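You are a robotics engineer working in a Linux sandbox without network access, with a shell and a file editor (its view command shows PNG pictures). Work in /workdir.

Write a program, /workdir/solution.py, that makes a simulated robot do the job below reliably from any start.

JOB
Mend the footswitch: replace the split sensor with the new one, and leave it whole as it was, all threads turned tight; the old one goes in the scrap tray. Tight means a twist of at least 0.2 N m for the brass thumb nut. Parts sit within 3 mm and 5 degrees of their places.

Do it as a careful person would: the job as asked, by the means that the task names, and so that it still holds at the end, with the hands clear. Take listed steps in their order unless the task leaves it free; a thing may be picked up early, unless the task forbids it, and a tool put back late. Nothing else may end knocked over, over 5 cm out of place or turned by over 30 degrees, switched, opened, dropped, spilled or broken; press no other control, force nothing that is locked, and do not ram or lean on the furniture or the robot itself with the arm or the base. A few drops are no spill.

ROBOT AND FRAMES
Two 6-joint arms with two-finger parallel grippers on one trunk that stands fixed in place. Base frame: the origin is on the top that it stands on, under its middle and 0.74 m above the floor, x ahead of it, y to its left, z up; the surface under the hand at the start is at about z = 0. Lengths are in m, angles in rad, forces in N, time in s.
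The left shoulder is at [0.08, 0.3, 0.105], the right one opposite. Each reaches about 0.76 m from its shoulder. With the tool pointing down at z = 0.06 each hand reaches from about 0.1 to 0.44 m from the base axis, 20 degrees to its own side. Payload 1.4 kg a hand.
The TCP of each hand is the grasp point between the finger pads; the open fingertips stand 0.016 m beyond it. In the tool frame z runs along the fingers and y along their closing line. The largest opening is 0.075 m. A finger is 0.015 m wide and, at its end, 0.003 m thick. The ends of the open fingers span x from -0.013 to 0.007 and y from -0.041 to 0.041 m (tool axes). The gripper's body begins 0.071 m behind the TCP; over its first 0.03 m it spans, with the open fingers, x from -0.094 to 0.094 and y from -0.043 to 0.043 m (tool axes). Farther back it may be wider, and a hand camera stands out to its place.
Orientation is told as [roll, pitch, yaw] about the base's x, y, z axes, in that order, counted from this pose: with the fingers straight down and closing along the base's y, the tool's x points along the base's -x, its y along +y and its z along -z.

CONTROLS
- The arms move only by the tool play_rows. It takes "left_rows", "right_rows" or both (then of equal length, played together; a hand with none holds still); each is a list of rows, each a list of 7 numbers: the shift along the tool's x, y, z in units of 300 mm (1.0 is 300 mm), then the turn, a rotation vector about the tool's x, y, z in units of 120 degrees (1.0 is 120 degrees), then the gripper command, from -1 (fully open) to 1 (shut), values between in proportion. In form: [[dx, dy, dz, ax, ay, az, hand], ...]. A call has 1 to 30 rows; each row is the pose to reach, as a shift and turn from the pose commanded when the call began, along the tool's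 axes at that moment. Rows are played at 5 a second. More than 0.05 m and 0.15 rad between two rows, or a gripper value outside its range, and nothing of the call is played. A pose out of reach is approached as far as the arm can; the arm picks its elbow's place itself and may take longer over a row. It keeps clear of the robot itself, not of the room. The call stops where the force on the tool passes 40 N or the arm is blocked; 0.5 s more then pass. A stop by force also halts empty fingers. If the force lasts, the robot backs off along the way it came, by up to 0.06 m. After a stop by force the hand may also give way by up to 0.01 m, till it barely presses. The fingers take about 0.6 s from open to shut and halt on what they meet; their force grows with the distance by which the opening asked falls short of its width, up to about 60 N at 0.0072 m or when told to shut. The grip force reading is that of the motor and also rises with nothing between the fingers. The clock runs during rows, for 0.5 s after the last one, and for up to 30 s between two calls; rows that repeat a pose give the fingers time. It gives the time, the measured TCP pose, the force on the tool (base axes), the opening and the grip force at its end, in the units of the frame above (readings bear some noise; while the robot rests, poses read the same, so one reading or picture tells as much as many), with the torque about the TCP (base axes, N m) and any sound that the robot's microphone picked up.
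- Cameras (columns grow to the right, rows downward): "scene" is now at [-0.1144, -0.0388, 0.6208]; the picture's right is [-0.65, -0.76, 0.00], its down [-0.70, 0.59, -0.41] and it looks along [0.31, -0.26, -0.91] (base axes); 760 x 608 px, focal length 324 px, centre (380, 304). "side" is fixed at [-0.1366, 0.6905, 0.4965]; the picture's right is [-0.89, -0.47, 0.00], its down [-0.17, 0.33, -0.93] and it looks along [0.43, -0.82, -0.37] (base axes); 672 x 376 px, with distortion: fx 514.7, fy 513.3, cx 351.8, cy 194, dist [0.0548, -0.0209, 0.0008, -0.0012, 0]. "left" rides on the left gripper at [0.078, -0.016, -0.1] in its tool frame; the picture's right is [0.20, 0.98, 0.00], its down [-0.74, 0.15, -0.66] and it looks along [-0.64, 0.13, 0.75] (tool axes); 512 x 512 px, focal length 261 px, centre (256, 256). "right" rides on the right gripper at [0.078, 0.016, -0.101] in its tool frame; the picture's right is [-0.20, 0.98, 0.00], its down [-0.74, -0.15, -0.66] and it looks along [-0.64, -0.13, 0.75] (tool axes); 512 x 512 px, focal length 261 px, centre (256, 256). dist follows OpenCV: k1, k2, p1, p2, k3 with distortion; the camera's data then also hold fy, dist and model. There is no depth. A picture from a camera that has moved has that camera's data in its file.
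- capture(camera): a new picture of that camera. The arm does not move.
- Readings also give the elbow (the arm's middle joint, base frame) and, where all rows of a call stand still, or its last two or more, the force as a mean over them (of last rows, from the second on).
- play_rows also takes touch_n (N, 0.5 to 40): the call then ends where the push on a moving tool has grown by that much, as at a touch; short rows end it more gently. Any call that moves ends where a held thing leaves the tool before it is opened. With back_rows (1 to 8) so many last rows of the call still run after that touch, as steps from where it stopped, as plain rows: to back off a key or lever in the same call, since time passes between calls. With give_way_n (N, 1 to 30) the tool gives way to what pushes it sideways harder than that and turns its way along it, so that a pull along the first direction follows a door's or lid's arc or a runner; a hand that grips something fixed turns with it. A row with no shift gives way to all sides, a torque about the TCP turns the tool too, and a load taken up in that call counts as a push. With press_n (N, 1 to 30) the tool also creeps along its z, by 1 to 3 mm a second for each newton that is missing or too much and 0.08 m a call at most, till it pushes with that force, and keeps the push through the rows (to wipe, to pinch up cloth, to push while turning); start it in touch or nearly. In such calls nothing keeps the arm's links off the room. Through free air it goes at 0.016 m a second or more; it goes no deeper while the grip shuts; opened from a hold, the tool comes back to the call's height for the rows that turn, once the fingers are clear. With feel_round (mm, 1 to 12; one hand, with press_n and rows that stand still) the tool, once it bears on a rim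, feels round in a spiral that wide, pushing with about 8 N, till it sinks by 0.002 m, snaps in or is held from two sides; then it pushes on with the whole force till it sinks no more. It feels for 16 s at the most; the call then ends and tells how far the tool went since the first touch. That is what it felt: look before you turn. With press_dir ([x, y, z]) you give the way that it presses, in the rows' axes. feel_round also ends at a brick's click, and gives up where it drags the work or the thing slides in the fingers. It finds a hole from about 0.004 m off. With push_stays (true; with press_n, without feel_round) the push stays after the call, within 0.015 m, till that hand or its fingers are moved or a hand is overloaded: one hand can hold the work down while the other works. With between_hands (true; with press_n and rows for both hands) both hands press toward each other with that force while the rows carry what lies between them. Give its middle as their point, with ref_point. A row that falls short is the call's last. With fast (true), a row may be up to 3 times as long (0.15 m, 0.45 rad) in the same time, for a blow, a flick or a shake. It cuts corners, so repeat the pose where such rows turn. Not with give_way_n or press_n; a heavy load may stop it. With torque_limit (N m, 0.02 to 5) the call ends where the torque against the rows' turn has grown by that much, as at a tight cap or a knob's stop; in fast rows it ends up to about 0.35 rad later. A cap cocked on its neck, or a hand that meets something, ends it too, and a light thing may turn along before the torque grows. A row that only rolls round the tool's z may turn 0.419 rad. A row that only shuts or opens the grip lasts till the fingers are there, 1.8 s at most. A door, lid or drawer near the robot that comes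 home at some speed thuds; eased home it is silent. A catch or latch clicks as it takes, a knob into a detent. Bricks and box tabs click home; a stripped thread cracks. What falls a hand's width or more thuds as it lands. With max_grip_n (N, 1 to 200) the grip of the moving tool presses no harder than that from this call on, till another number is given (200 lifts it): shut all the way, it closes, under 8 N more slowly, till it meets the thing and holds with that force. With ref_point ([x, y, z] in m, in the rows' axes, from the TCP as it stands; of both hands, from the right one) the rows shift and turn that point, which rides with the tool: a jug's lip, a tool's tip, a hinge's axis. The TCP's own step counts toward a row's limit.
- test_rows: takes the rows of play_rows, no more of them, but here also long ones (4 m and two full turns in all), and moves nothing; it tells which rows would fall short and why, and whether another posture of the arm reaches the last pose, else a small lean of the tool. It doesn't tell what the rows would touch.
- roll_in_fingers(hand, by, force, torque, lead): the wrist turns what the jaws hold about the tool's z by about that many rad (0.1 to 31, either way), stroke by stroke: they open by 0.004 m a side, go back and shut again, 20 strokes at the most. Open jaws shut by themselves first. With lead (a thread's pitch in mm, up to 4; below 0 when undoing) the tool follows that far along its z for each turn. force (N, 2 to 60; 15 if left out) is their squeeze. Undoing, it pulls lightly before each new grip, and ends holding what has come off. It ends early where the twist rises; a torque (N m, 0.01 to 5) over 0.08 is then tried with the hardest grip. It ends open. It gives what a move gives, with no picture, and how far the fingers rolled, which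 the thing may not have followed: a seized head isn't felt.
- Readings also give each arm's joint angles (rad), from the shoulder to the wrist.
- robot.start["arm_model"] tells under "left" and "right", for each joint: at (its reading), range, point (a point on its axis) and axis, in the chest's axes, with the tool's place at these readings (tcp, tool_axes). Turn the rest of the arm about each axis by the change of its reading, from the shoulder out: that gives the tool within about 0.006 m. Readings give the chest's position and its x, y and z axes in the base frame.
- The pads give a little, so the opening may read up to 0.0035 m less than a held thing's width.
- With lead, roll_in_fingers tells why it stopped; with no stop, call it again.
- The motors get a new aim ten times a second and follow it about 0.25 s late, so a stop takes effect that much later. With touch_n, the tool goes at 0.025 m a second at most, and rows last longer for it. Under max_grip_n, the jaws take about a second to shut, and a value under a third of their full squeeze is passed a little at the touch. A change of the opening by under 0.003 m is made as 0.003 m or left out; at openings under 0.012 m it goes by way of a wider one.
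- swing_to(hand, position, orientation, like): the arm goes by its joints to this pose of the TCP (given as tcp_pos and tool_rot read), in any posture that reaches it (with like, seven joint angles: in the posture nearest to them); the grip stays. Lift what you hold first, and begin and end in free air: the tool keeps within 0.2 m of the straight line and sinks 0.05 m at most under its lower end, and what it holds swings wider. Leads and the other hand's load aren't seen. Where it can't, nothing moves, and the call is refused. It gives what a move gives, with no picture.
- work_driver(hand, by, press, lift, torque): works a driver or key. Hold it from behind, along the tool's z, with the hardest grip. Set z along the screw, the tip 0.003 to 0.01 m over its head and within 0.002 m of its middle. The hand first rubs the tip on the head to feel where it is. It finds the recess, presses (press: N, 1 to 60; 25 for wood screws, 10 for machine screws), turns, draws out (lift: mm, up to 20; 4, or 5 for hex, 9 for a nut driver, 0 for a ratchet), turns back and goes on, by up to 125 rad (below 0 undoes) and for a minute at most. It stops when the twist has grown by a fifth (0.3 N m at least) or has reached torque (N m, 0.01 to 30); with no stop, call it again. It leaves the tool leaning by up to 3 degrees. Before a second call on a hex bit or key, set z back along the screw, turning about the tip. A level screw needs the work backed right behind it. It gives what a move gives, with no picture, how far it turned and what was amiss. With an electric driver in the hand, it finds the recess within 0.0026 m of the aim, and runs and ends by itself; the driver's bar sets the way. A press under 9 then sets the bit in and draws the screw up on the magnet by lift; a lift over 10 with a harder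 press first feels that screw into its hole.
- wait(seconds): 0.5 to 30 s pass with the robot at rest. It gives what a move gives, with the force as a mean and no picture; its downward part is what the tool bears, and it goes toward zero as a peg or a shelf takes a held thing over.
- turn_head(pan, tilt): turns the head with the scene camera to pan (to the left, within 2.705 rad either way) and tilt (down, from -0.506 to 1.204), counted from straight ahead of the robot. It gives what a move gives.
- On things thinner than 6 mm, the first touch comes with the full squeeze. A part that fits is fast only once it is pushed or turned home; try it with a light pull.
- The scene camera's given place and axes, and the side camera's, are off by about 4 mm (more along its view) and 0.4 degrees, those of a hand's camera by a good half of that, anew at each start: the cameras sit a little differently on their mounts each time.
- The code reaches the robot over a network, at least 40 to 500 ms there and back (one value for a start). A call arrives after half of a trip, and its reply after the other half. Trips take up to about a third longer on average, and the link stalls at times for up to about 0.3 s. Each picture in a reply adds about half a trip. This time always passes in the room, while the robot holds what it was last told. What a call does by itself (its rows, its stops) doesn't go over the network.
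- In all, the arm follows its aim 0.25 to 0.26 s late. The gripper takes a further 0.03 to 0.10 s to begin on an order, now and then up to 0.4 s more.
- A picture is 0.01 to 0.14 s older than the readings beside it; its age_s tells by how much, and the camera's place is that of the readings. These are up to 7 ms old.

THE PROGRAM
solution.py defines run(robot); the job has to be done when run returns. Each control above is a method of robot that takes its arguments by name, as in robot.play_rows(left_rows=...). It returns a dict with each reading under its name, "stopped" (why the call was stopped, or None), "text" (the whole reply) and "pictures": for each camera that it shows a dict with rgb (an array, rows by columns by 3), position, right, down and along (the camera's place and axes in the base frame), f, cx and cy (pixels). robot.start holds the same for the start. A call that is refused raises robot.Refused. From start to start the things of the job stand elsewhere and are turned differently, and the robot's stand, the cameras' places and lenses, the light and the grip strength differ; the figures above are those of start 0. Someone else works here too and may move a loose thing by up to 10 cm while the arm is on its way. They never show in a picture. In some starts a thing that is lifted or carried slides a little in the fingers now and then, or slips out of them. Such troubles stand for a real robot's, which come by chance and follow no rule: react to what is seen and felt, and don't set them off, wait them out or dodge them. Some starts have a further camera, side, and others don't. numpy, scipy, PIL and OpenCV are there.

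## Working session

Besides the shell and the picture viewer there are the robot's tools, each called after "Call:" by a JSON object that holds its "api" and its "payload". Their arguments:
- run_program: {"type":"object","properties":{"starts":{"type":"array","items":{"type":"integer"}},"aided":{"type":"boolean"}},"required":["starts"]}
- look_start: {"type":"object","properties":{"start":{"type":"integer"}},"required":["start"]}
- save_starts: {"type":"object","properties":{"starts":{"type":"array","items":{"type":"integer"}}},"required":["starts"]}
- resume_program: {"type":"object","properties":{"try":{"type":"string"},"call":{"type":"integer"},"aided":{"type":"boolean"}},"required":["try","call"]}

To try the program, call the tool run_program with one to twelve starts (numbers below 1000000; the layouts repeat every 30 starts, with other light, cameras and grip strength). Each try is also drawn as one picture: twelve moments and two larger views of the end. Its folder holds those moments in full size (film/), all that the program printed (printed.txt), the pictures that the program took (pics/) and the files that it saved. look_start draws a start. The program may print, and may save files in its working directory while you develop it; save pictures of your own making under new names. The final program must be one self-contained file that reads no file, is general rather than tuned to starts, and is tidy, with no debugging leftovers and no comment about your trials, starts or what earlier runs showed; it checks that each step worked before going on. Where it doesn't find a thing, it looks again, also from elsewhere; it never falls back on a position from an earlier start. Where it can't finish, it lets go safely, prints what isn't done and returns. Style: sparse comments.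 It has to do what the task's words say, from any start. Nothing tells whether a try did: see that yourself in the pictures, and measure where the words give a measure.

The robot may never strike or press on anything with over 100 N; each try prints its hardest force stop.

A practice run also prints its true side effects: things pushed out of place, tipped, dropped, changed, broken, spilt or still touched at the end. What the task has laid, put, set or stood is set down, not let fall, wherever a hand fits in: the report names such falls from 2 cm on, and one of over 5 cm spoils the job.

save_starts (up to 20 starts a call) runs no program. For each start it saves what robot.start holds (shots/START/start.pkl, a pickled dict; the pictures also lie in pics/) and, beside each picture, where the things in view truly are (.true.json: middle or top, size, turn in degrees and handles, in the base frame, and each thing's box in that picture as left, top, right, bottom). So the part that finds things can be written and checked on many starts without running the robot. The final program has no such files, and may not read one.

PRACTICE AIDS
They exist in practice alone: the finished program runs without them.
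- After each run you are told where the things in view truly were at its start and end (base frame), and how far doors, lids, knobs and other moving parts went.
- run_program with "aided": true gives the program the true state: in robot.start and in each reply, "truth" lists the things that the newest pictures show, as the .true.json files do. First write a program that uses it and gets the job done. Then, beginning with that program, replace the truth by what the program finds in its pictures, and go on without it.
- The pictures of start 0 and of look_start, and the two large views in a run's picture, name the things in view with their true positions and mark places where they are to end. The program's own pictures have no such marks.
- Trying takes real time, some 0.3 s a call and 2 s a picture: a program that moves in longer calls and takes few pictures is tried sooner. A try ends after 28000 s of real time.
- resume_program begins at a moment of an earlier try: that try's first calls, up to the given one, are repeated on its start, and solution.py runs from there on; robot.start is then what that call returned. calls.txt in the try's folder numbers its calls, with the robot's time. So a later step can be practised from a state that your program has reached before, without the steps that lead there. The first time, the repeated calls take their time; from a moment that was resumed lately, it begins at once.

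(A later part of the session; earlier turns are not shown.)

```bash
cd /workdir && ls && cat build.sh && wc -l src/* && cat src/a_geo.py src/b_edges.py
```

```text
__pycache__
build.sh
crop.py
dev
kv.py
mont.py
pics
rect.py
runs
shots
solution.py
src
start0
summ.py
#!/bin/bash
# usage: build.sh [RUN CHECKPOINT|- -] [STOP]
cd /workdir
if [ -n "$1" ] && [ "$1" != - ]; then R="('$1','$2')"; grep "checkpoint $2 " runs/$1/log.txt; else R=None; fi
{ cat src/a_geo.py src/b_edges.py src/c_parts.py src/d_arm.py src/dev.py; echo "RESUME = $R; STOP = '$3'"; cat src/e_job.py; } > solution.py
python3 -m py_compile solution.py; date
   82 src/a_geo.py
  192 src/b_edges.py
   84 src/c_parts.py
  296 src/d_arm.py
   60 src/dev.py
  380 src/e_job.py
   18 src/x1.py
   25 src/x2.py
   31 src/x3.py
   57 src/x4.py
   24 src/x5.py
 1249 total
import itertools

import cv2
import numpy as np
from scipy.linalg import block_diag
from scipy.ndimage import gaussian_filter1d, map_coordinates
from scipy.spatial.transform import Rotation

inv = np.linalg.inv
norm = np.linalg.norm
DOWN = np.diag([-1.0, 1.0, -1.0])


class Trouble(Exception):
    """A step could not be done."""


class Mishap(Trouble):
    """A part is not where it should be; it can be looked for and taken again."""


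# ---------------------------------------------------------------- poses

def pose(turn=None, at=(0, 0, 0)):
    T = np.eye(4)
    if turn is not None:
        T[:3, :3] = turn
    T[:3, 3] = at
    return T


def shift(x=0.0, y=0.0, z=0.0):
    return pose(None, (x, y, z))


def rodrigues(vector):
    return cv2.Rodrigues(np.array(vector, float))[0]


def level(x, y, z, yaw=0.0):
    return pose(rodrigues([0, 0, yaw]), (x, y, z))


def downward(x, y, z, yaw=0.0):
    return level(x, y, z, yaw) @ pose(DOWN)


def twist(x):
    return pose(rodrigues(x[3:]), x[:3])


def untwist(T):
    return np.r_[T[:3, 3], Rotation.from_matrix(T[:3, :3]).as_rotvec()]


def apply(T, points):
    return np.asarray(points) @ T[:3, :3].T + T[:3, 3]


def heading(T):
    """Yaw of an upright part or of a tool that points down."""
    return np.arctan2(-T[0, 1], T[1, 1])


def wrap(angle, period=2 * np.pi):
    return (angle + period / 2) % period - period / 2


def lean(T):
    return np.arccos(min(1.0, abs(T[2, 2])))


def flattened(T, z):
    return level(T[0, 3], T[1, 3], z, heading(T))


def raised(T, z):
    return shift(z=z - T[2, 3]) @ T


def apart(A, B):
    return norm(A[:2, 3] - B[:2, 3])


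# ---------------------------------------------------------------- pictures

def ramp(value, low, high):
    return np.clip((value - low) / (high - low), 0, 1)


COLOURS = {
    "blue": lambda r, g, b: ramp(b / r, 1.1, 1.5) * ramp(b / g, 1.05, 1.2),
    "red": lambda r, g, b: ramp(r / g, 1.7, 2.6) * ramp(g / b, 0.75, 0.95),
    "yellow": lambda r, g, b: ramp(g / b, 1.9, 2.7) * ramp(g / r, 0.45, 0.6),
    "green": lambda r, g, b: ramp(g / r, 0.9, 0.98) * ramp(g / np.sqrt(r * b), 1.13, 1.22) * ramp(g / b, 1.15, 1.3)}


class Picture:
    """A camera picture with the colour channels in which the parts' edges show."""

    def __init__(self, data):
        self.f = data["f"]
        self.centre = np.array([data["cx"], data["cy"]]) - 0.5
        axes = np.array([data["right"], data["down"], data["along"]]).T
        self.pose = pose(Rotation.from_matrix(axes).as_matrix(), data["position"])
        self.rgb = np.asarray(data["rgb"], np.float32)
        self.size = np.array(self.rgb.shape[1::-1])
        self.hidden = np.zeros(self.rgb.shape[:2], np.uint8)
        r, g, b = self.planes = cv2.split(self.rgb)
        total = r + g + b + 20
        blue = ((b - r) / total > 0.1).astype(np.uint8)
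        patch = cv2.morphologyEx(blue, cv2.MORPH_CLOSE, np.ones((13, 13), np.uint8))
        self.channel = {
            "blue": b - r, "patch": cv2.GaussianBlur(patch * np.float32(100), (0, 0), 1),
            "bluish": 300 * (b - r) / total, "reddish": 300 * (r - g) / total, "greenish": 300 * (g - r) / total,
            "yellowish": 300 * (g - b) / total, "light": total / 3, "dark": -self.rgb.max(2)}

    def project(self, T, points):
        v = apply(T, points)
        return v[..., :2] / np.maximum(v[..., 2:], 1e-3) * self.f + self.centre

    def sample(self, image, u):
        return map_coordinates(image, [u[..., 1], u[..., 0]], order=1, mode="nearest")

    def shows(self, u):
        inside = ((u > 3) & (u < self.size - 4)).all(-1)
        return inside & (self.sample(self.hidden, u) == 0)

    def cover(self, T, points, margin=5):
        """Marks the outline of these points as hidden."""
        if apply(T, points)[:, 2].min() < 0.01:
            return
        hull = cv2.convexHull(np.clip(self.project(T, points), -2000, 2000).astype(np.int32))
        cv2.fillPoly(self.hidden, [hull], 255)
        cv2.polylines(self.hidden, [hull], True, 255, margin)

    def top_view(self, points, colour):
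        """How much each of these places shows of a colour, and whether it is in view."""
        u = self.project(inv(self.pose), points)
        r, g, b = (self.sample(image, u) + 5 for image in self.planes)
        seen = self.shows(u)
        return COLOURS[colour](r, g, b) * seen, seen

    def find_edges(self, T, edges, reach):
        """Looks across each point of an outline for its edge: model points, pixels, normals."""
        points, along = edges.points, edges.along
        if edges.side:
            outward = np.cross(along, [0, 0, 1])
            facing = ((inv(T)[:3, 3] - points) * outward).sum(1) * edges.side > 0
            points, along = points[facing], along[facing]
        u = self.project(T, points)
        seen = self.shows(u)
        points, u = points[seen], u[seen]
        t = self.project(T, points + 1e-4 * along[seen]) - u
        t /= norm(t, axis=1, keepdims=True) + 1e-12
        n = np.c_[-t[:, 1], t[:, 0]]
        s = np.arange(-reach - 2, reach + 2.01, 0.5)
        grid = u[:, None] + s[None, :, None] * n[:, None]

        def fall(image):
            profile = sum(self.sample(image, grid + k * t[:, None]) for k in (-1, 0, 1)) / 3
            return -2 * gaussian_filter1d(profile, 1.4, axis=1, order=1)

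        if edges.channel == "any":
            slope = norm([fall(image) for image in self.planes], axis=0)
        else:
            slope = fall(self.channel[edges.channel])
        best = np.argmax(slope[:, 4:-4] * (1 - 0.3 * (s[4:-4] / reach) ** 2), 1) + 4
        a, b, c = (slope[np.arange(len(u)), best + k] for k in (-1, 0, 1))
        offset = s[best] + 0.5 * np.clip(0.5 * (a - c) / np.minimum(a - 2 * b + c, -1e-6), -1, 1)
        found = u + offset[:, None] * n
        good = (b > edges.contrast) & (b >= a) & (b >= c) & self.shows(found)
        return points[good], found[good], n[good], len(u)


class Edges:
    """Points on an outline that has more of a colour channel to its left than to its right.

    With side 1 only the stretch that faces the camera counts, with -1 the one turned away.
    """

    def __init__(self, corners, channel, contrast=5, side=0, step=0.003, closed=True):
        corners = np.array(corners, float)
        points, along = [], []
        for a, b in zip(corners, np.roll(corners, -1, 0) if closed else corners[1:]):
            count = max(1, round(norm(b - a) / step))
            points += [a + (b - a) * (k + 0.5) / count for k in range(count)]
            along += [(b - a) / norm(b - a)] * count
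        self.points, self.along = np.array(points), np.array(along)
        self.channel, self.contrast, self.side = channel, contrast, side


def rectangle(x0, x1, y0, y1, z):
    return [(x0, y0, z), (x1, y0, z), (x1, y1, z), (x0, y1, z)]


def circle(radius, z, count=40, x=0.0, y=0.0):
    a = np.arange(count) * 2 * np.pi / count
    radius /= np.cos(np.pi / count)
    return np.c_[x + radius * np.cos(a), y + radius * np.sin(a), np.full(count, z)]


def silhouette(outline, height, channel, contrast=8, **options):
    """The edges of an upright solid on this outline: its top's far ones and its foot's near ones."""
    return [Edges(np.add(outline, (0, 0, height)), channel, contrast, side=-1, **options),
            Edges(outline, channel, contrast, side=1, **options)]


def fit(picture, place, spread, stages, start=None):
    """Fits outlines to a picture.

    place(x) is the part's pose in the camera for the unknowns x, whose prior covariance is spread;
    stages lists (outlines, reach in pixels). Gives x, its covariance, and how many points
    lie on an edge and how many were in view.
    """
    prior = inv(spread)
    x = np.zeros(len(prior)) if start is None else np.array(start, float)
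    for outlines, reach in stages:
        found = [picture.find_edges(place(x), edges, reach) for edges in outlines]
        points, pixels, normals = (np.concatenate([f[k] for f in found]) for k in range(3))
        scale = max(0.4, reach / 4)

        def miss(x):
            return ((picture.project(place(x), points) - pixels) * normals).sum(1)

        r = miss(x)
        J = np.array([(miss(x + 1e-5 * d) - r) / 1e-5 for d in np.eye(len(x))]).T
        for k in range(5):
            weight = 1 / (1 + (r / (scale * (3 if k == 0 else 1))) ** 2) ** 2 / (2 * scale) ** 2
            information = J.T @ (J * weight[:, None]) + prior
            x = x - np.linalg.solve(information, J.T @ (weight * r) + prior @ x)
            r = miss(x)
    return x, inv(information), int((abs(r) < 0.7).sum()), sum(f[3] for f in found)


def refine(picture, T, loose, stages):
    """A part's pose, fitted from T, which is off by about loose along and about its axes."""
    view = inv(picture.pose) @ T
    x, _, good, seen = fit(picture, lambda x: view @ twist(x), np.diag(np.maximum(loose, 1e-6) ** 2), stages)
    note("  refine", T @ twist(x), good, seen)  # dev
    return T @ twist(x), good / max(seen, 12)


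def spot(picture, part, around, radius):
    """Where a part's colours fit best within radius of a place: its pose, and about the share of it that shows."""
    cell = 0.004 if radius > 0.2 and part.size[1] > 0.1 else 0.002
    half = int((max(part.size[:2]) + 0.025) / cell)
    count = int(radius / cell) + half
    x, y = np.meshgrid(*[np.arange(-count, count + 1) * cell] * 2, indexing="ij")
    near = np.hypot(x, y) <= radius
    kx, ky = (v[count - half:count + half + 1, count - half:count + half + 1] for v in (x, y))
    maps = []
    for colour, (_, _, z), _ in part.patches:
        points = np.stack([x, y, np.full_like(x, z)], -1) + around
        maps.append(np.array(picture.top_view(points, colour), np.float32))
    best, found = 0, None
    for yaw in part.yaws:
        u, v = kx * np.cos(yaw) + ky * np.sin(yaw), ky * np.cos(yaw) - kx * np.sin(yaw)
        score, area = 0, 0
        for (shown, seen), (_, middle, sizes) in zip(maps, part.patches):
            if len(sizes) == 1:
                outside = np.hypot(u, v) - sizes[0]
            else:
                outside = np.maximum(abs(u - middle[0]) - sizes[0], abs(v - middle[1]) - sizes[1])
            inside = ramp(outside, cell / 2, -cell / 2)
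            around_it = ramp(outside, 0.005, 0.014) * (outside < 0.022)
            weight = 1.2 * inside + 0.3 * ramp(outside, 0.012, -0.004) - 0.5 * around_it
            score = score + cv2.filter2D(shown, -1, weight) - cv2.filter2D(seen, -1, 0.5 * inside)
            area += inside.sum()
        k = np.unravel_index(np.argmax(score * near), score.shape)
        if score[k] / area > best:
            best, found = score[k] / area, level(x[k] + around[0], y[k] + around[1], around[2], yaw)
    note("  spot", part.name, found, round(best, 2))  # dev
    return found, best
```

```bash
cd /workdir && cat src/c_parts.py src/d_arm.py
```

```text
# ---------------------------------------------------------------- the parts, in their own frames

class Part:
    """A part with its origin under its middle and its length along y.

    size is half its width, half its length and its height; a patch is a colour, a middle and half sizes.
    The hand takes it with the TCP at grasp and its camera towards y; there the part is width wide,
    and the fingers are told to shut to squeeze.
    """

    def __init__(self, name, size, patches, edges=(), rough=None, grasp=(0, 0, 0), width=0, squeeze=0, turn=np.pi):
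        self.name, self.size, self.patches, self.width, self.squeeze = name, size, patches, width, squeeze
        self.edges, self.rough = list(edges), list(edges if rough is None else rough)
        self.hold = downward(*grasp, -np.pi / 2)
        self.round = not turn
        self.yaws = [0.0] if self.round else np.arange(0, turn, np.radians(4))
        self.corners = np.array([(x, y, z) for x in (-1, 1) for y in (-1, 1) for z in (0, 1)]) * size
        self.ends = np.array([(0, size[1], 0), (0, -size[1], 0)]) * (not self.round)

    def stages(self, *reaches):
        return [(self.rough if reach > 3 else self.edges, reach) for reach in reaches]


STUDS = (0.097, -0.097)
PLATE_TOP, SEAT, CRADLE_TOP, BAR_REST, NUT_REST, NUT_FREE, STUD_TOP = 0.0102, 0.011, 0.019, 0.027, 0.032, 0.0385, 0.043
TRAY_FLOOR, CARRY, PITCH = 0.004, 0.048, 0.001
OPEN, CLEAR = 0.075, 0.038

LABEL = rectangle(-0.0509, -0.025, -0.1199, 0.1199, 0.0115)
MOUNT = Part(
    "mount", (0.055, 0.13, 0.04),
    [("blue", (-0.038, 0, 0.0115), (0.013, 0.12)), ("red", (0, 0, 0.033), (0.013, 0.112))],
    edges=[Edges(LABEL, "blue", 6),
           Edges(rectangle(-0.0549, 0.0549, -0.1299, 0.1299, PLATE_TOP), "bluish", 3, side=-1),
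           Edges(rectangle(0.0322, 0.0498, -0.0139, 0.0139, 0.0201), "light", 5, step=0.002)],
    turn=2 * np.pi)
LABEL_PATCH = Edges(LABEL, "patch", 10)

BORE = Edges(circle(0.00335, 0.014, 16), "dark", 2)
NUTS = [Part(
    name, (0.0132, 0.0132, 0.014), [("yellow", (0, 0, 0.009), (0.0132,))],
    edges=[BORE, *silhouette(circle(0.013, 0.0016), 0.0124, "any", 6)],
    rough=[BORE, *silhouette(circle(0.013, 0.0016), 0.0124, "yellowish", 3)],
    grasp=(0, 0, 0.0185), width=0.0264, squeeze=0.0232, turn=0) for name in ("left nut", "right nut")]

BAR = Part(
    "bar", (0.013, 0.112, 0.019), [("red", (0, 0, 0.005), (0.013, 0.112))],
    edges=silhouette(rectangle(-0.0129, 0.0129, -0.1119, 0.1119, 0), 0.005, "reddish")
    + [edges for y in STUDS for edges in silhouette(circle(0.0039, 0, 20, y=y)[::-1], 0.005, "reddish", 5)],
    grasp=(0, 0.028, 0.023), width=0.012, squeeze=0.005)

NEW = Part(
    "new sensor", (0.01, 0.075, 0.016), [("blue", (0, 0, 0.012), (0.01, 0.0665))],
    edges=[edges for s in (1, -1) for edges in (
        *silhouette([(0.01 * s, -0.064 * s, 0), (0.01 * s, 0.064 * s, 0)], 0.016, "bluish", closed=False),
        Edges([(0.009 * s, 0.0665 * s, 0.016), (-0.009 * s, 0.0665 * s, 0.016)], "blue", 6, step=0.001, closed=False))],
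    grasp=(0, 0, 0.0195), width=0.02, squeeze=0.015)

OLD = Part(
    "split sensor", (0.01, 0.075, 0.016), [("green", (0, y, 0.015), (0.01, 0.0035)) for y in (0.07, -0.07)],
    edges=[Edges(rectangle(-0.01, 0.01, y - 0.0035, y + 0.0035, 0.016), "greenish", 3, step=0.001) for y in (0.07, -0.07)],
    grasp=(0, 0, 0.0195), width=0.02, squeeze=0.015)

TRAY = Part("tray", (0.05, 0.1, 0.028), [("yellow", (0, 0, 0.024), (0.05, 0.1))])

# What the fingers have to keep clear of on the mount: middles and sizes, as for parts.
SOLIDS = [((0, 0, 0), (0.055, 0.13, 0.0115)), ((0, 0, 0), (0.0145, 0.112, NUT_REST)), ((0, 0, 0), (0.006, 0.05, 0.046)),
          ((0.041, 0, 0), (0.009, 0.014, 0.02)), *[((0, y, 0), (0.003, 0.003, STUD_TOP)) for y in STUDS]]

FINGER = np.array([(-0.0571, 0.0028, -0.04), (-0.0095, 0, 0.0139), (0.0047, 0, 0.0157),
                   (0.0047, 0.003, 0.0157), (0.0045, 0.0079, -0.0109), (0.0046, 0.0184, -0.036)])
HAND_BODY = [(x, y, z) for x in (-0.085, 0.012) for y in (-0.06, 0.06) for z in (-0.066, -0.1)]


def finger_outline(width, side):
    return (FINGER + [0, width / 2, 0]) * [1, side, 1]


def finger_points(width):
    return np.array([(x, side * (width / 2 + y), 0.016 - back)
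                     for back in np.arange(0, 0.046, 0.005) for side in (1, -1) for y in (0, 0.003 + 0.22 * back)
                     for x in np.linspace(-0.008 - 0.88 * back, 0.005, 6)])


# ---------------------------------------------------------------- an arm with its camera

class Arm:
    """One arm. Poses are true ones in the mount's frame; the joints' errors are learnt by eye."""

    FRICTION = np.array([0.0055, 0.007, 0.007, 0.004, 0.005, 0.0055])
    PLAY = np.array([0.003, 0.002, 0.002, 0.003, 0.003, 0.003])

    def __init__(self, robot, hand, mount):
        self.robot, self.hand, self.mount = robot, hand, mount
        model = robot.start["arm_model"][hand]
        chest = np.array(robot.start["chest position"])
        self.moving = [i for i, axis in enumerate(model["axis"]) if any(axis)]
        self.home, self.limits, self.points, self.axes = (
            np.array(model[key], float)[self.moving] for key in ("at", "range", "point", "axis"))
        self.points += chest
        self.axes /= norm(self.axes, axis=1, keepdims=True)
        self.tool = pose(Rotation.from_matrix(np.array(model["tool_axes"]).T).as_matrix(), model["tcp"] + chest)
        self.read(robot.start)
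        self.aim = self.q.copy()
        self.opening, self.load, self.held, self.woken = OPEN, None, None, False
        self.eye = inv(self.fk(self.q)) @ Picture(robot.start["pictures"][hand]).pose
        # Unknowns: six joint offsets, the mount's x, y and yaw, and six joints' play at present.
        self.errors = np.zeros(15)
        self.spread = np.diag(np.r_[[0.04] * 6, 0.01, 0.01, 0.03, self.PLAY] ** 2)
        self.seen_at = self.q.copy()

    def fk(self, q, jacobian=False):
        T, axes, points = np.eye(4), [], []
        for axis, point, angle in zip(self.axes, self.points, q - self.home):
            axes.append(T[:3, :3] @ axis)
            points.append(apply(T, point))
            R = rodrigues(axis * angle)
            T = T @ pose(R, point - R @ point)
        T = T @ self.tool
        if jacobian:
            return T, np.c_[np.cross(axes, T[:3, 3] - points), axes].T
        return T

    def ik(self, T, q):
        """Joint angles near q for a pose in the base frame, or None."""
        for _ in range(40):
            now, J = self.fk(q, True)
            miss = np.r_[T[:3, 3] - now[:3, 3], untwist(pose(T[:3, :3] @ now[:3, :3].T))[3:]]
            if abs(miss).max() < 2e-6:
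                return q
            step = np.linalg.solve(J.T @ J + 1e-6 * np.eye(6), J.T @ miss)
            q = q + step / max(1, abs(step).max() / 0.4)
        return None

    def read(self, reply):
        self.reply = reply
        turn = Rotation.from_euler("xyz", reply[self.hand + "_tool_rot"]).as_matrix() @ DOWN
        rough = np.array(reply[self.hand + "_joint angles"])[self.moving]
        q = self.ik(pose(turn, reply[self.hand + "_tcp_pos"]), rough)
        self.q = rough if q is None else q
        self.width = reply[self.hand + "_width"]
        return reply

    def base(self, errors=None):
        """The mount's frame in the base frame."""
        e = self.errors if errors is None else errors
        return self.mount @ level(e[6], e[7], 0, e[8])

    def where(self, q=None, errors=None):
        e = self.errors if errors is None else errors
        return inv(self.base(e)) @ self.fk((self.q if q is None else q) + e[:6] + e[9:])

    def joints_for(self, T, near=None, margin=0.03):
        """The readings at which the tool truly is at T, or None if it is out of reach."""
        T = self.base() @ T
        if near is None:
            near = np.array([0, 0.3, 1.6, 1.2, 1.57, 0])
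            outward = T[:3, 3] - 0.044 * T[:3, 0] - self.points[0]
            azimuth = np.arctan2(outward[1], outward[0])
            near[0] = azimuth * self.axes[0, 2]
            near[5] = wrap(heading(T) - azimuth) * np.sign(self.axes[5, 2])
        q = self.ik(T, near)
        if q is None:
            return None
        q = q - self.errors[:6] - self.errors[9:]
        return q if (q > self.limits[:, 0] + margin).all() and (q < self.limits[:, 1] - margin).all() else None

    def play(self, path, widths=None, **options):
        """Commands these joint angles, one row for each, with one opening or one for each row."""
        widths = np.broadcast_to(self.opening if widths is None else widths, len(path))
        origin = inv(self.fk(self.aim))
        steps = [untwist(origin @ self.fk(q)) for q in path]
        rows = [np.r_[s[:3] / 0.3, s[3:] / np.radians(120), 1 - 2 * w / OPEN].tolist() for s, w in zip(steps, widths)]
        reply = self.read(self.robot.play_rows(**{self.hand + "_rows": rows}, **options))
        self.aim, self.opening = path[-1].copy(), widths[-1]
        self.halted = bool(reply["stopped"]) or any("out of reach" in key for key in reply)
        note("play", self, len(rows), options)  # dev
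        if self.halted:
            self.restart()
        if self.load and not self.grips():
            raise Mishap("the %s slipped out" % self.load.name)

    def restart(self):
        """After a stop the commanded pose is unknown, so the arm is told to be where it is."""
        self.aim = self.q.copy()
        try:
            self.read(self.robot.swing_to(
                hand=self.hand, position=self.reply[self.hand + "_tcp_pos"],
                orientation=self.reply[self.hand + "_tool_rot"], like=self.reply[self.hand + "_joint angles"]))
        except self.robot.Refused as why:
            print("refused", why)  # dev
            pass
        note("play", self, 0, "restart")  # dev

    def against_friction(self, path):
        """Leads each joint by its friction, in the way that it last has to go."""
        led, at, way = [], self.q, np.zeros(6)
        for q in path:
            moves = abs(q - at) > 0.0015
            way, at = np.where(moves, np.sign(q - at), way), np.where(moves, q, at)
            led.append(q + way * self.FRICTION)
        return led

    def move(self, T, opening=None, pace=0.03):
        """Moves along a straight line to the true pose T, by at most pace a row."""
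        goal = self.joints_for(T, margin=0.01)
        if goal is None:
            raise Trouble("a pose is out of the %s arm's reach" % self.hand)
        a, b = self.fk(self.aim), self.fk(goal)
        turn = (goal - self.aim)[[0, 5]] @ np.sign(self.axes[[0, 5], 2])
        turn += wrap(heading(b) - heading(a) - turn)
        tilt = untwist(inv(level(0, 0, 0, turn) @ a) @ b)[3:]
        count = int(np.ceil(max(1, norm(b[:3, 3] - a[:3, 3]) / pace, (abs(turn) + norm(tilt)) / 0.125)))
        path, q = [], self.aim
        for s in np.arange(1, count + 1) / count:
            R = rodrigues([0, 0, s * turn]) @ a[:3, :3] @ rodrigues(s * tilt)
            q = self.ik(pose(R, a[:3, 3] + s * (b[:3, 3] - a[:3, 3])), q)
            if q is None:
                raise Trouble("a path is out of the %s arm's reach" % self.hand)
            q = np.clip(q, self.limits[:, 0] + 0.01, self.limits[:, 1] - 0.01)
            path.append(q)
        path = self.against_friction(path)
        for k in range(0, count, 28):
            self.play(path[k:k + 28], opening)
            if self.halted:
                raise Mishap("the %s arm was stopped" % self.hand)

    def travel(self, T, opening=None):
        """Goes to T over whatever stands on the mount."""
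        now = self.where()
        if apart(now, T) > 0.008 or abs(wrap(heading(now) - heading(T))) > 0.15:
            height = 0.078
            if self.load:
                height = CARRY + now[2, 3] - apply(now @ self.held, self.load.ends)[:, 2].min()
            if now[2, 3] < height - 0.003:
                self.move(raised(now, height), pace=0.012)
            if T[2, 3] < height - 0.003:
                self.move(raised(T, height), opening)
        self.move(T, opening, pace=0.03 if apart(self.where(), T) > 0.008 else 0.015)

    def reaches(self, T):
        return all(self.joints_for(raised(T, z), margin=0.06) is not None for z in (T[2, 3], 0.08))

    def rest_pose(self, radius=0.22):
        """The hand drawn in towards its shoulder, on the side away from the other arm."""
        x, y, _ = self.points[0]
        azimuth = np.sign(y) * 0.3
        return inv(self.base()) @ downward(x + radius * np.cos(azimuth), y + radius * np.sin(azimuth), 0.125, azimuth)

    def yaw_range(self, x, y, z):
        """How far the hand, pointing down at this place, can be turned either way."""
        out = apply(self.base(), [x, y, z]) - self.points[0]
        middle = np.arctan2(out[1], out[0]) - heading(self.base())
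        ends = []
        for way in (-1, 1):
            turn = 1.0
            while turn < 2.2 and self.joints_for(downward(x, y, z, middle + way * (turn + 0.05)), margin=0.05) is not None:
                turn += 0.05
            ends.append(middle + way * turn)
        return ends

    def arc(self, x, y, z0, z1, yaw0, yaw1, rate=0.42):
        """Joint angles that turn the hand about the upright line through x, y, easing in and out."""
        count = int(np.ceil(abs(yaw1 - yaw0) / rate)) + 1
        steps = np.minimum(1, np.minimum(np.arange(count) + 1, count - np.arange(count)) / 2)
        path = [self.joints_for(downward(x, y, z0 + s * (z1 - z0), yaw0 + s * (yaw1 - yaw0)), margin=0.02)
                for s in np.cumsum(steps) / steps.sum()]
        if any(q is None for q in path):
            raise Trouble("the %s hand cannot turn there" % self.hand)
        return path

    def stroke(self, y, z0, z1, yaw0, yaw1, squeeze, back=True, **options):
        """Grips a nut and turns it; with back, lets go and turns the hand back."""
        path = self.arc(0, y, z0, z1, yaw0, yaw1)
        count = len(path)
        path = self.against_friction(path + (self.arc(0, y, z1, z1, yaw1, yaw0) if back else []))
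        path = [self.aim] + path[:count] + [path[count - 1]] * 2 * back + path[count:]
        widths = [squeeze if k <= count + 1 else CLEAR for k in range(len(path))]
        self.play(path, widths, fast=True, **options)

    def grip(self, opening):
        self.play([self.aim], opening)

    def grips(self):
        return self.reply[self.hand + "_gripper_force"] > 4 and self.width > self.opening + 0.0007

    def take(self, part, T):
        """Notes that the shut fingers hold a part that lay at T."""
        if not self.grips() or abs(self.width + 0.0015 - part.width) > 0.0028:
            raise Mishap("the fingers missed the %s" % part.name)
        picture = self.look()
        along, up = (inv(self.where() @ inv(part.hold)) @ T)[1:3, 3]
        self.load, self.held = part, inv(part.hold) @ shift(0, along, up)
        loose = (0.001, 0.002, 0.0003, 0.003, 0.003, 0) if part.round else (0.001, 0.002, 0.002, 0.03, 0.01, 0.01)
        return self.see_load(picture, loose)

    def see_load(self, picture, loose=None):
        """Measures how the part lies in the fingers, and gives its pose."""
        part, tool = self.load, self.where()
        T, share = refine(picture, tool @ self.held, loose or (0.0005, 0.001, 0.0001, 0.001, 0.001, 0.002),
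                          part.stages(5, 3, 2, 2))
        slid = abs(apply(inv(T) @ tool @ self.held, part.corners) - part.corners).max() > 0.0007
        if share < 0.45 or (slid and not loose):
            T, share = refine(picture, tool @ self.held, (0.001, 0.0015 if part.round else 0.005, 0.004, 0.1, 0.01, 0.01),
                              part.stages(14, 9, 5, 3, 2, 2))
        if share > 0.35:
            self.held = inv(tool) @ T
        note("  held", inv(part.hold @ self.held), round(share, 2))  # dev
        return tool @ self.held

    def let_go(self):
        """Opens the fingers and gives the place of what they held."""
        part, T = self.load, self.where() @ self.held
        self.load = None
        self.grip(part.width + 0.013)
        return T

    def snap(self):
        picture = Picture(self.robot.capture(camera=self.hand)["pictures"][self.hand])
        to_camera = inv(self.eye)
        picture.pose = self.where() @ self.eye
        picture.cover(to_camera, HAND_BODY)
        for side in (1, -1):
            corners = finger_outline(self.width, side)
            picture.cover(to_camera, corners[:5])
            root = corners[5] + [0, 0.02 * side, -0.03]
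            picture.cover(to_camera, [corners[0], corners[4], corners[5], root, root - [0, 0.035 * side, 0]])
        return picture

    def calibrate_eye(self):
        """Finds the camera's true place on the hand from the outline of the open fingers."""
        picture = Picture(self.robot.capture(camera=self.hand)["pictures"][self.hand])
        outlines = [Edges(finger_outline(self.width, side)[::-side], "dark", 3, step=0.002, closed=False)
                    for side in (1, -1)]
        x, _, good, seen = fit(picture, lambda x: inv(self.eye @ twist(x)), np.diag(np.repeat([0.003, 0.003], 3) ** 2),
                               [(outlines, reach) for reach in (14, 9, 5, 3, 2, 2)])
        note("eye", x, good, seen)  # dev
        if good > 0.5 * seen:
            self.eye = self.eye @ twist(x)
        return good > 0.5 * seen

    def learn(self, picture, stages, T=np.eye(4), loose=(0,) * 6, start=None):
        """Corrects the arm's errors by a part that lies within loose of T. Gives the part's pose, or None."""
        moved = np.minimum(1, abs(self.q - self.seen_at) / 0.006)
        drift = 0.004 * norm(self.q - self.seen_at)
        spread = self.spread + np.diag(np.r_[[drift] * 6, 0, 0, 0, self.PLAY * (0.3 + moved)] ** 2)

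        def place(x):
            return inv(self.where(errors=self.errors + x[:15]) @ self.eye) @ T @ twist(x[15:])

        x, spread, good, seen = fit(picture, place, block_diag(spread, np.diag(np.maximum(loose, 1e-6) ** 2)), stages, start)
        note("sight", self, x[:15], good, seen)  # dev
        if good < max(40, 0.4 * seen):
            return None
        self.errors += x[:15]
        self.spread, self.seen_at = spread[:15, :15], self.q.copy()
        picture.pose = self.where() @ self.eye
        return T @ twist(x[15:])

    def look(self, first=False):
        """Takes a picture and, where it shows the mount, corrects the arm's errors by it."""
        picture = self.snap()
        hidden = picture.hidden.copy()
        if self.load:
            picture.cover(inv(self.eye) @ self.held, self.load.corners, 3)
        start, tries = np.zeros(21), [(), (20, 10)]
        if first:
            T, _ = spot(picture, MOUNT, (0, 0, 0), 0.08)
            start[6:9] = 0 if T is None else (T[0, 3], T[1, 3], wrap(heading(T)))
            tries = [(40, 25, 15, 10)]
        elif norm(self.q - self.seen_at) > 0.5:
            tries = [(16, 10), ()]
        picture.mounted = any(
            self.learn(picture, [([LABEL_PATCH], reach) for reach in reaches] + MOUNT.stages(6, 4, 2, 2), start=start) is not None
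            for reaches in tries)
        picture.hidden = hidden
        keep(self, picture)  # dev
        return picture
```

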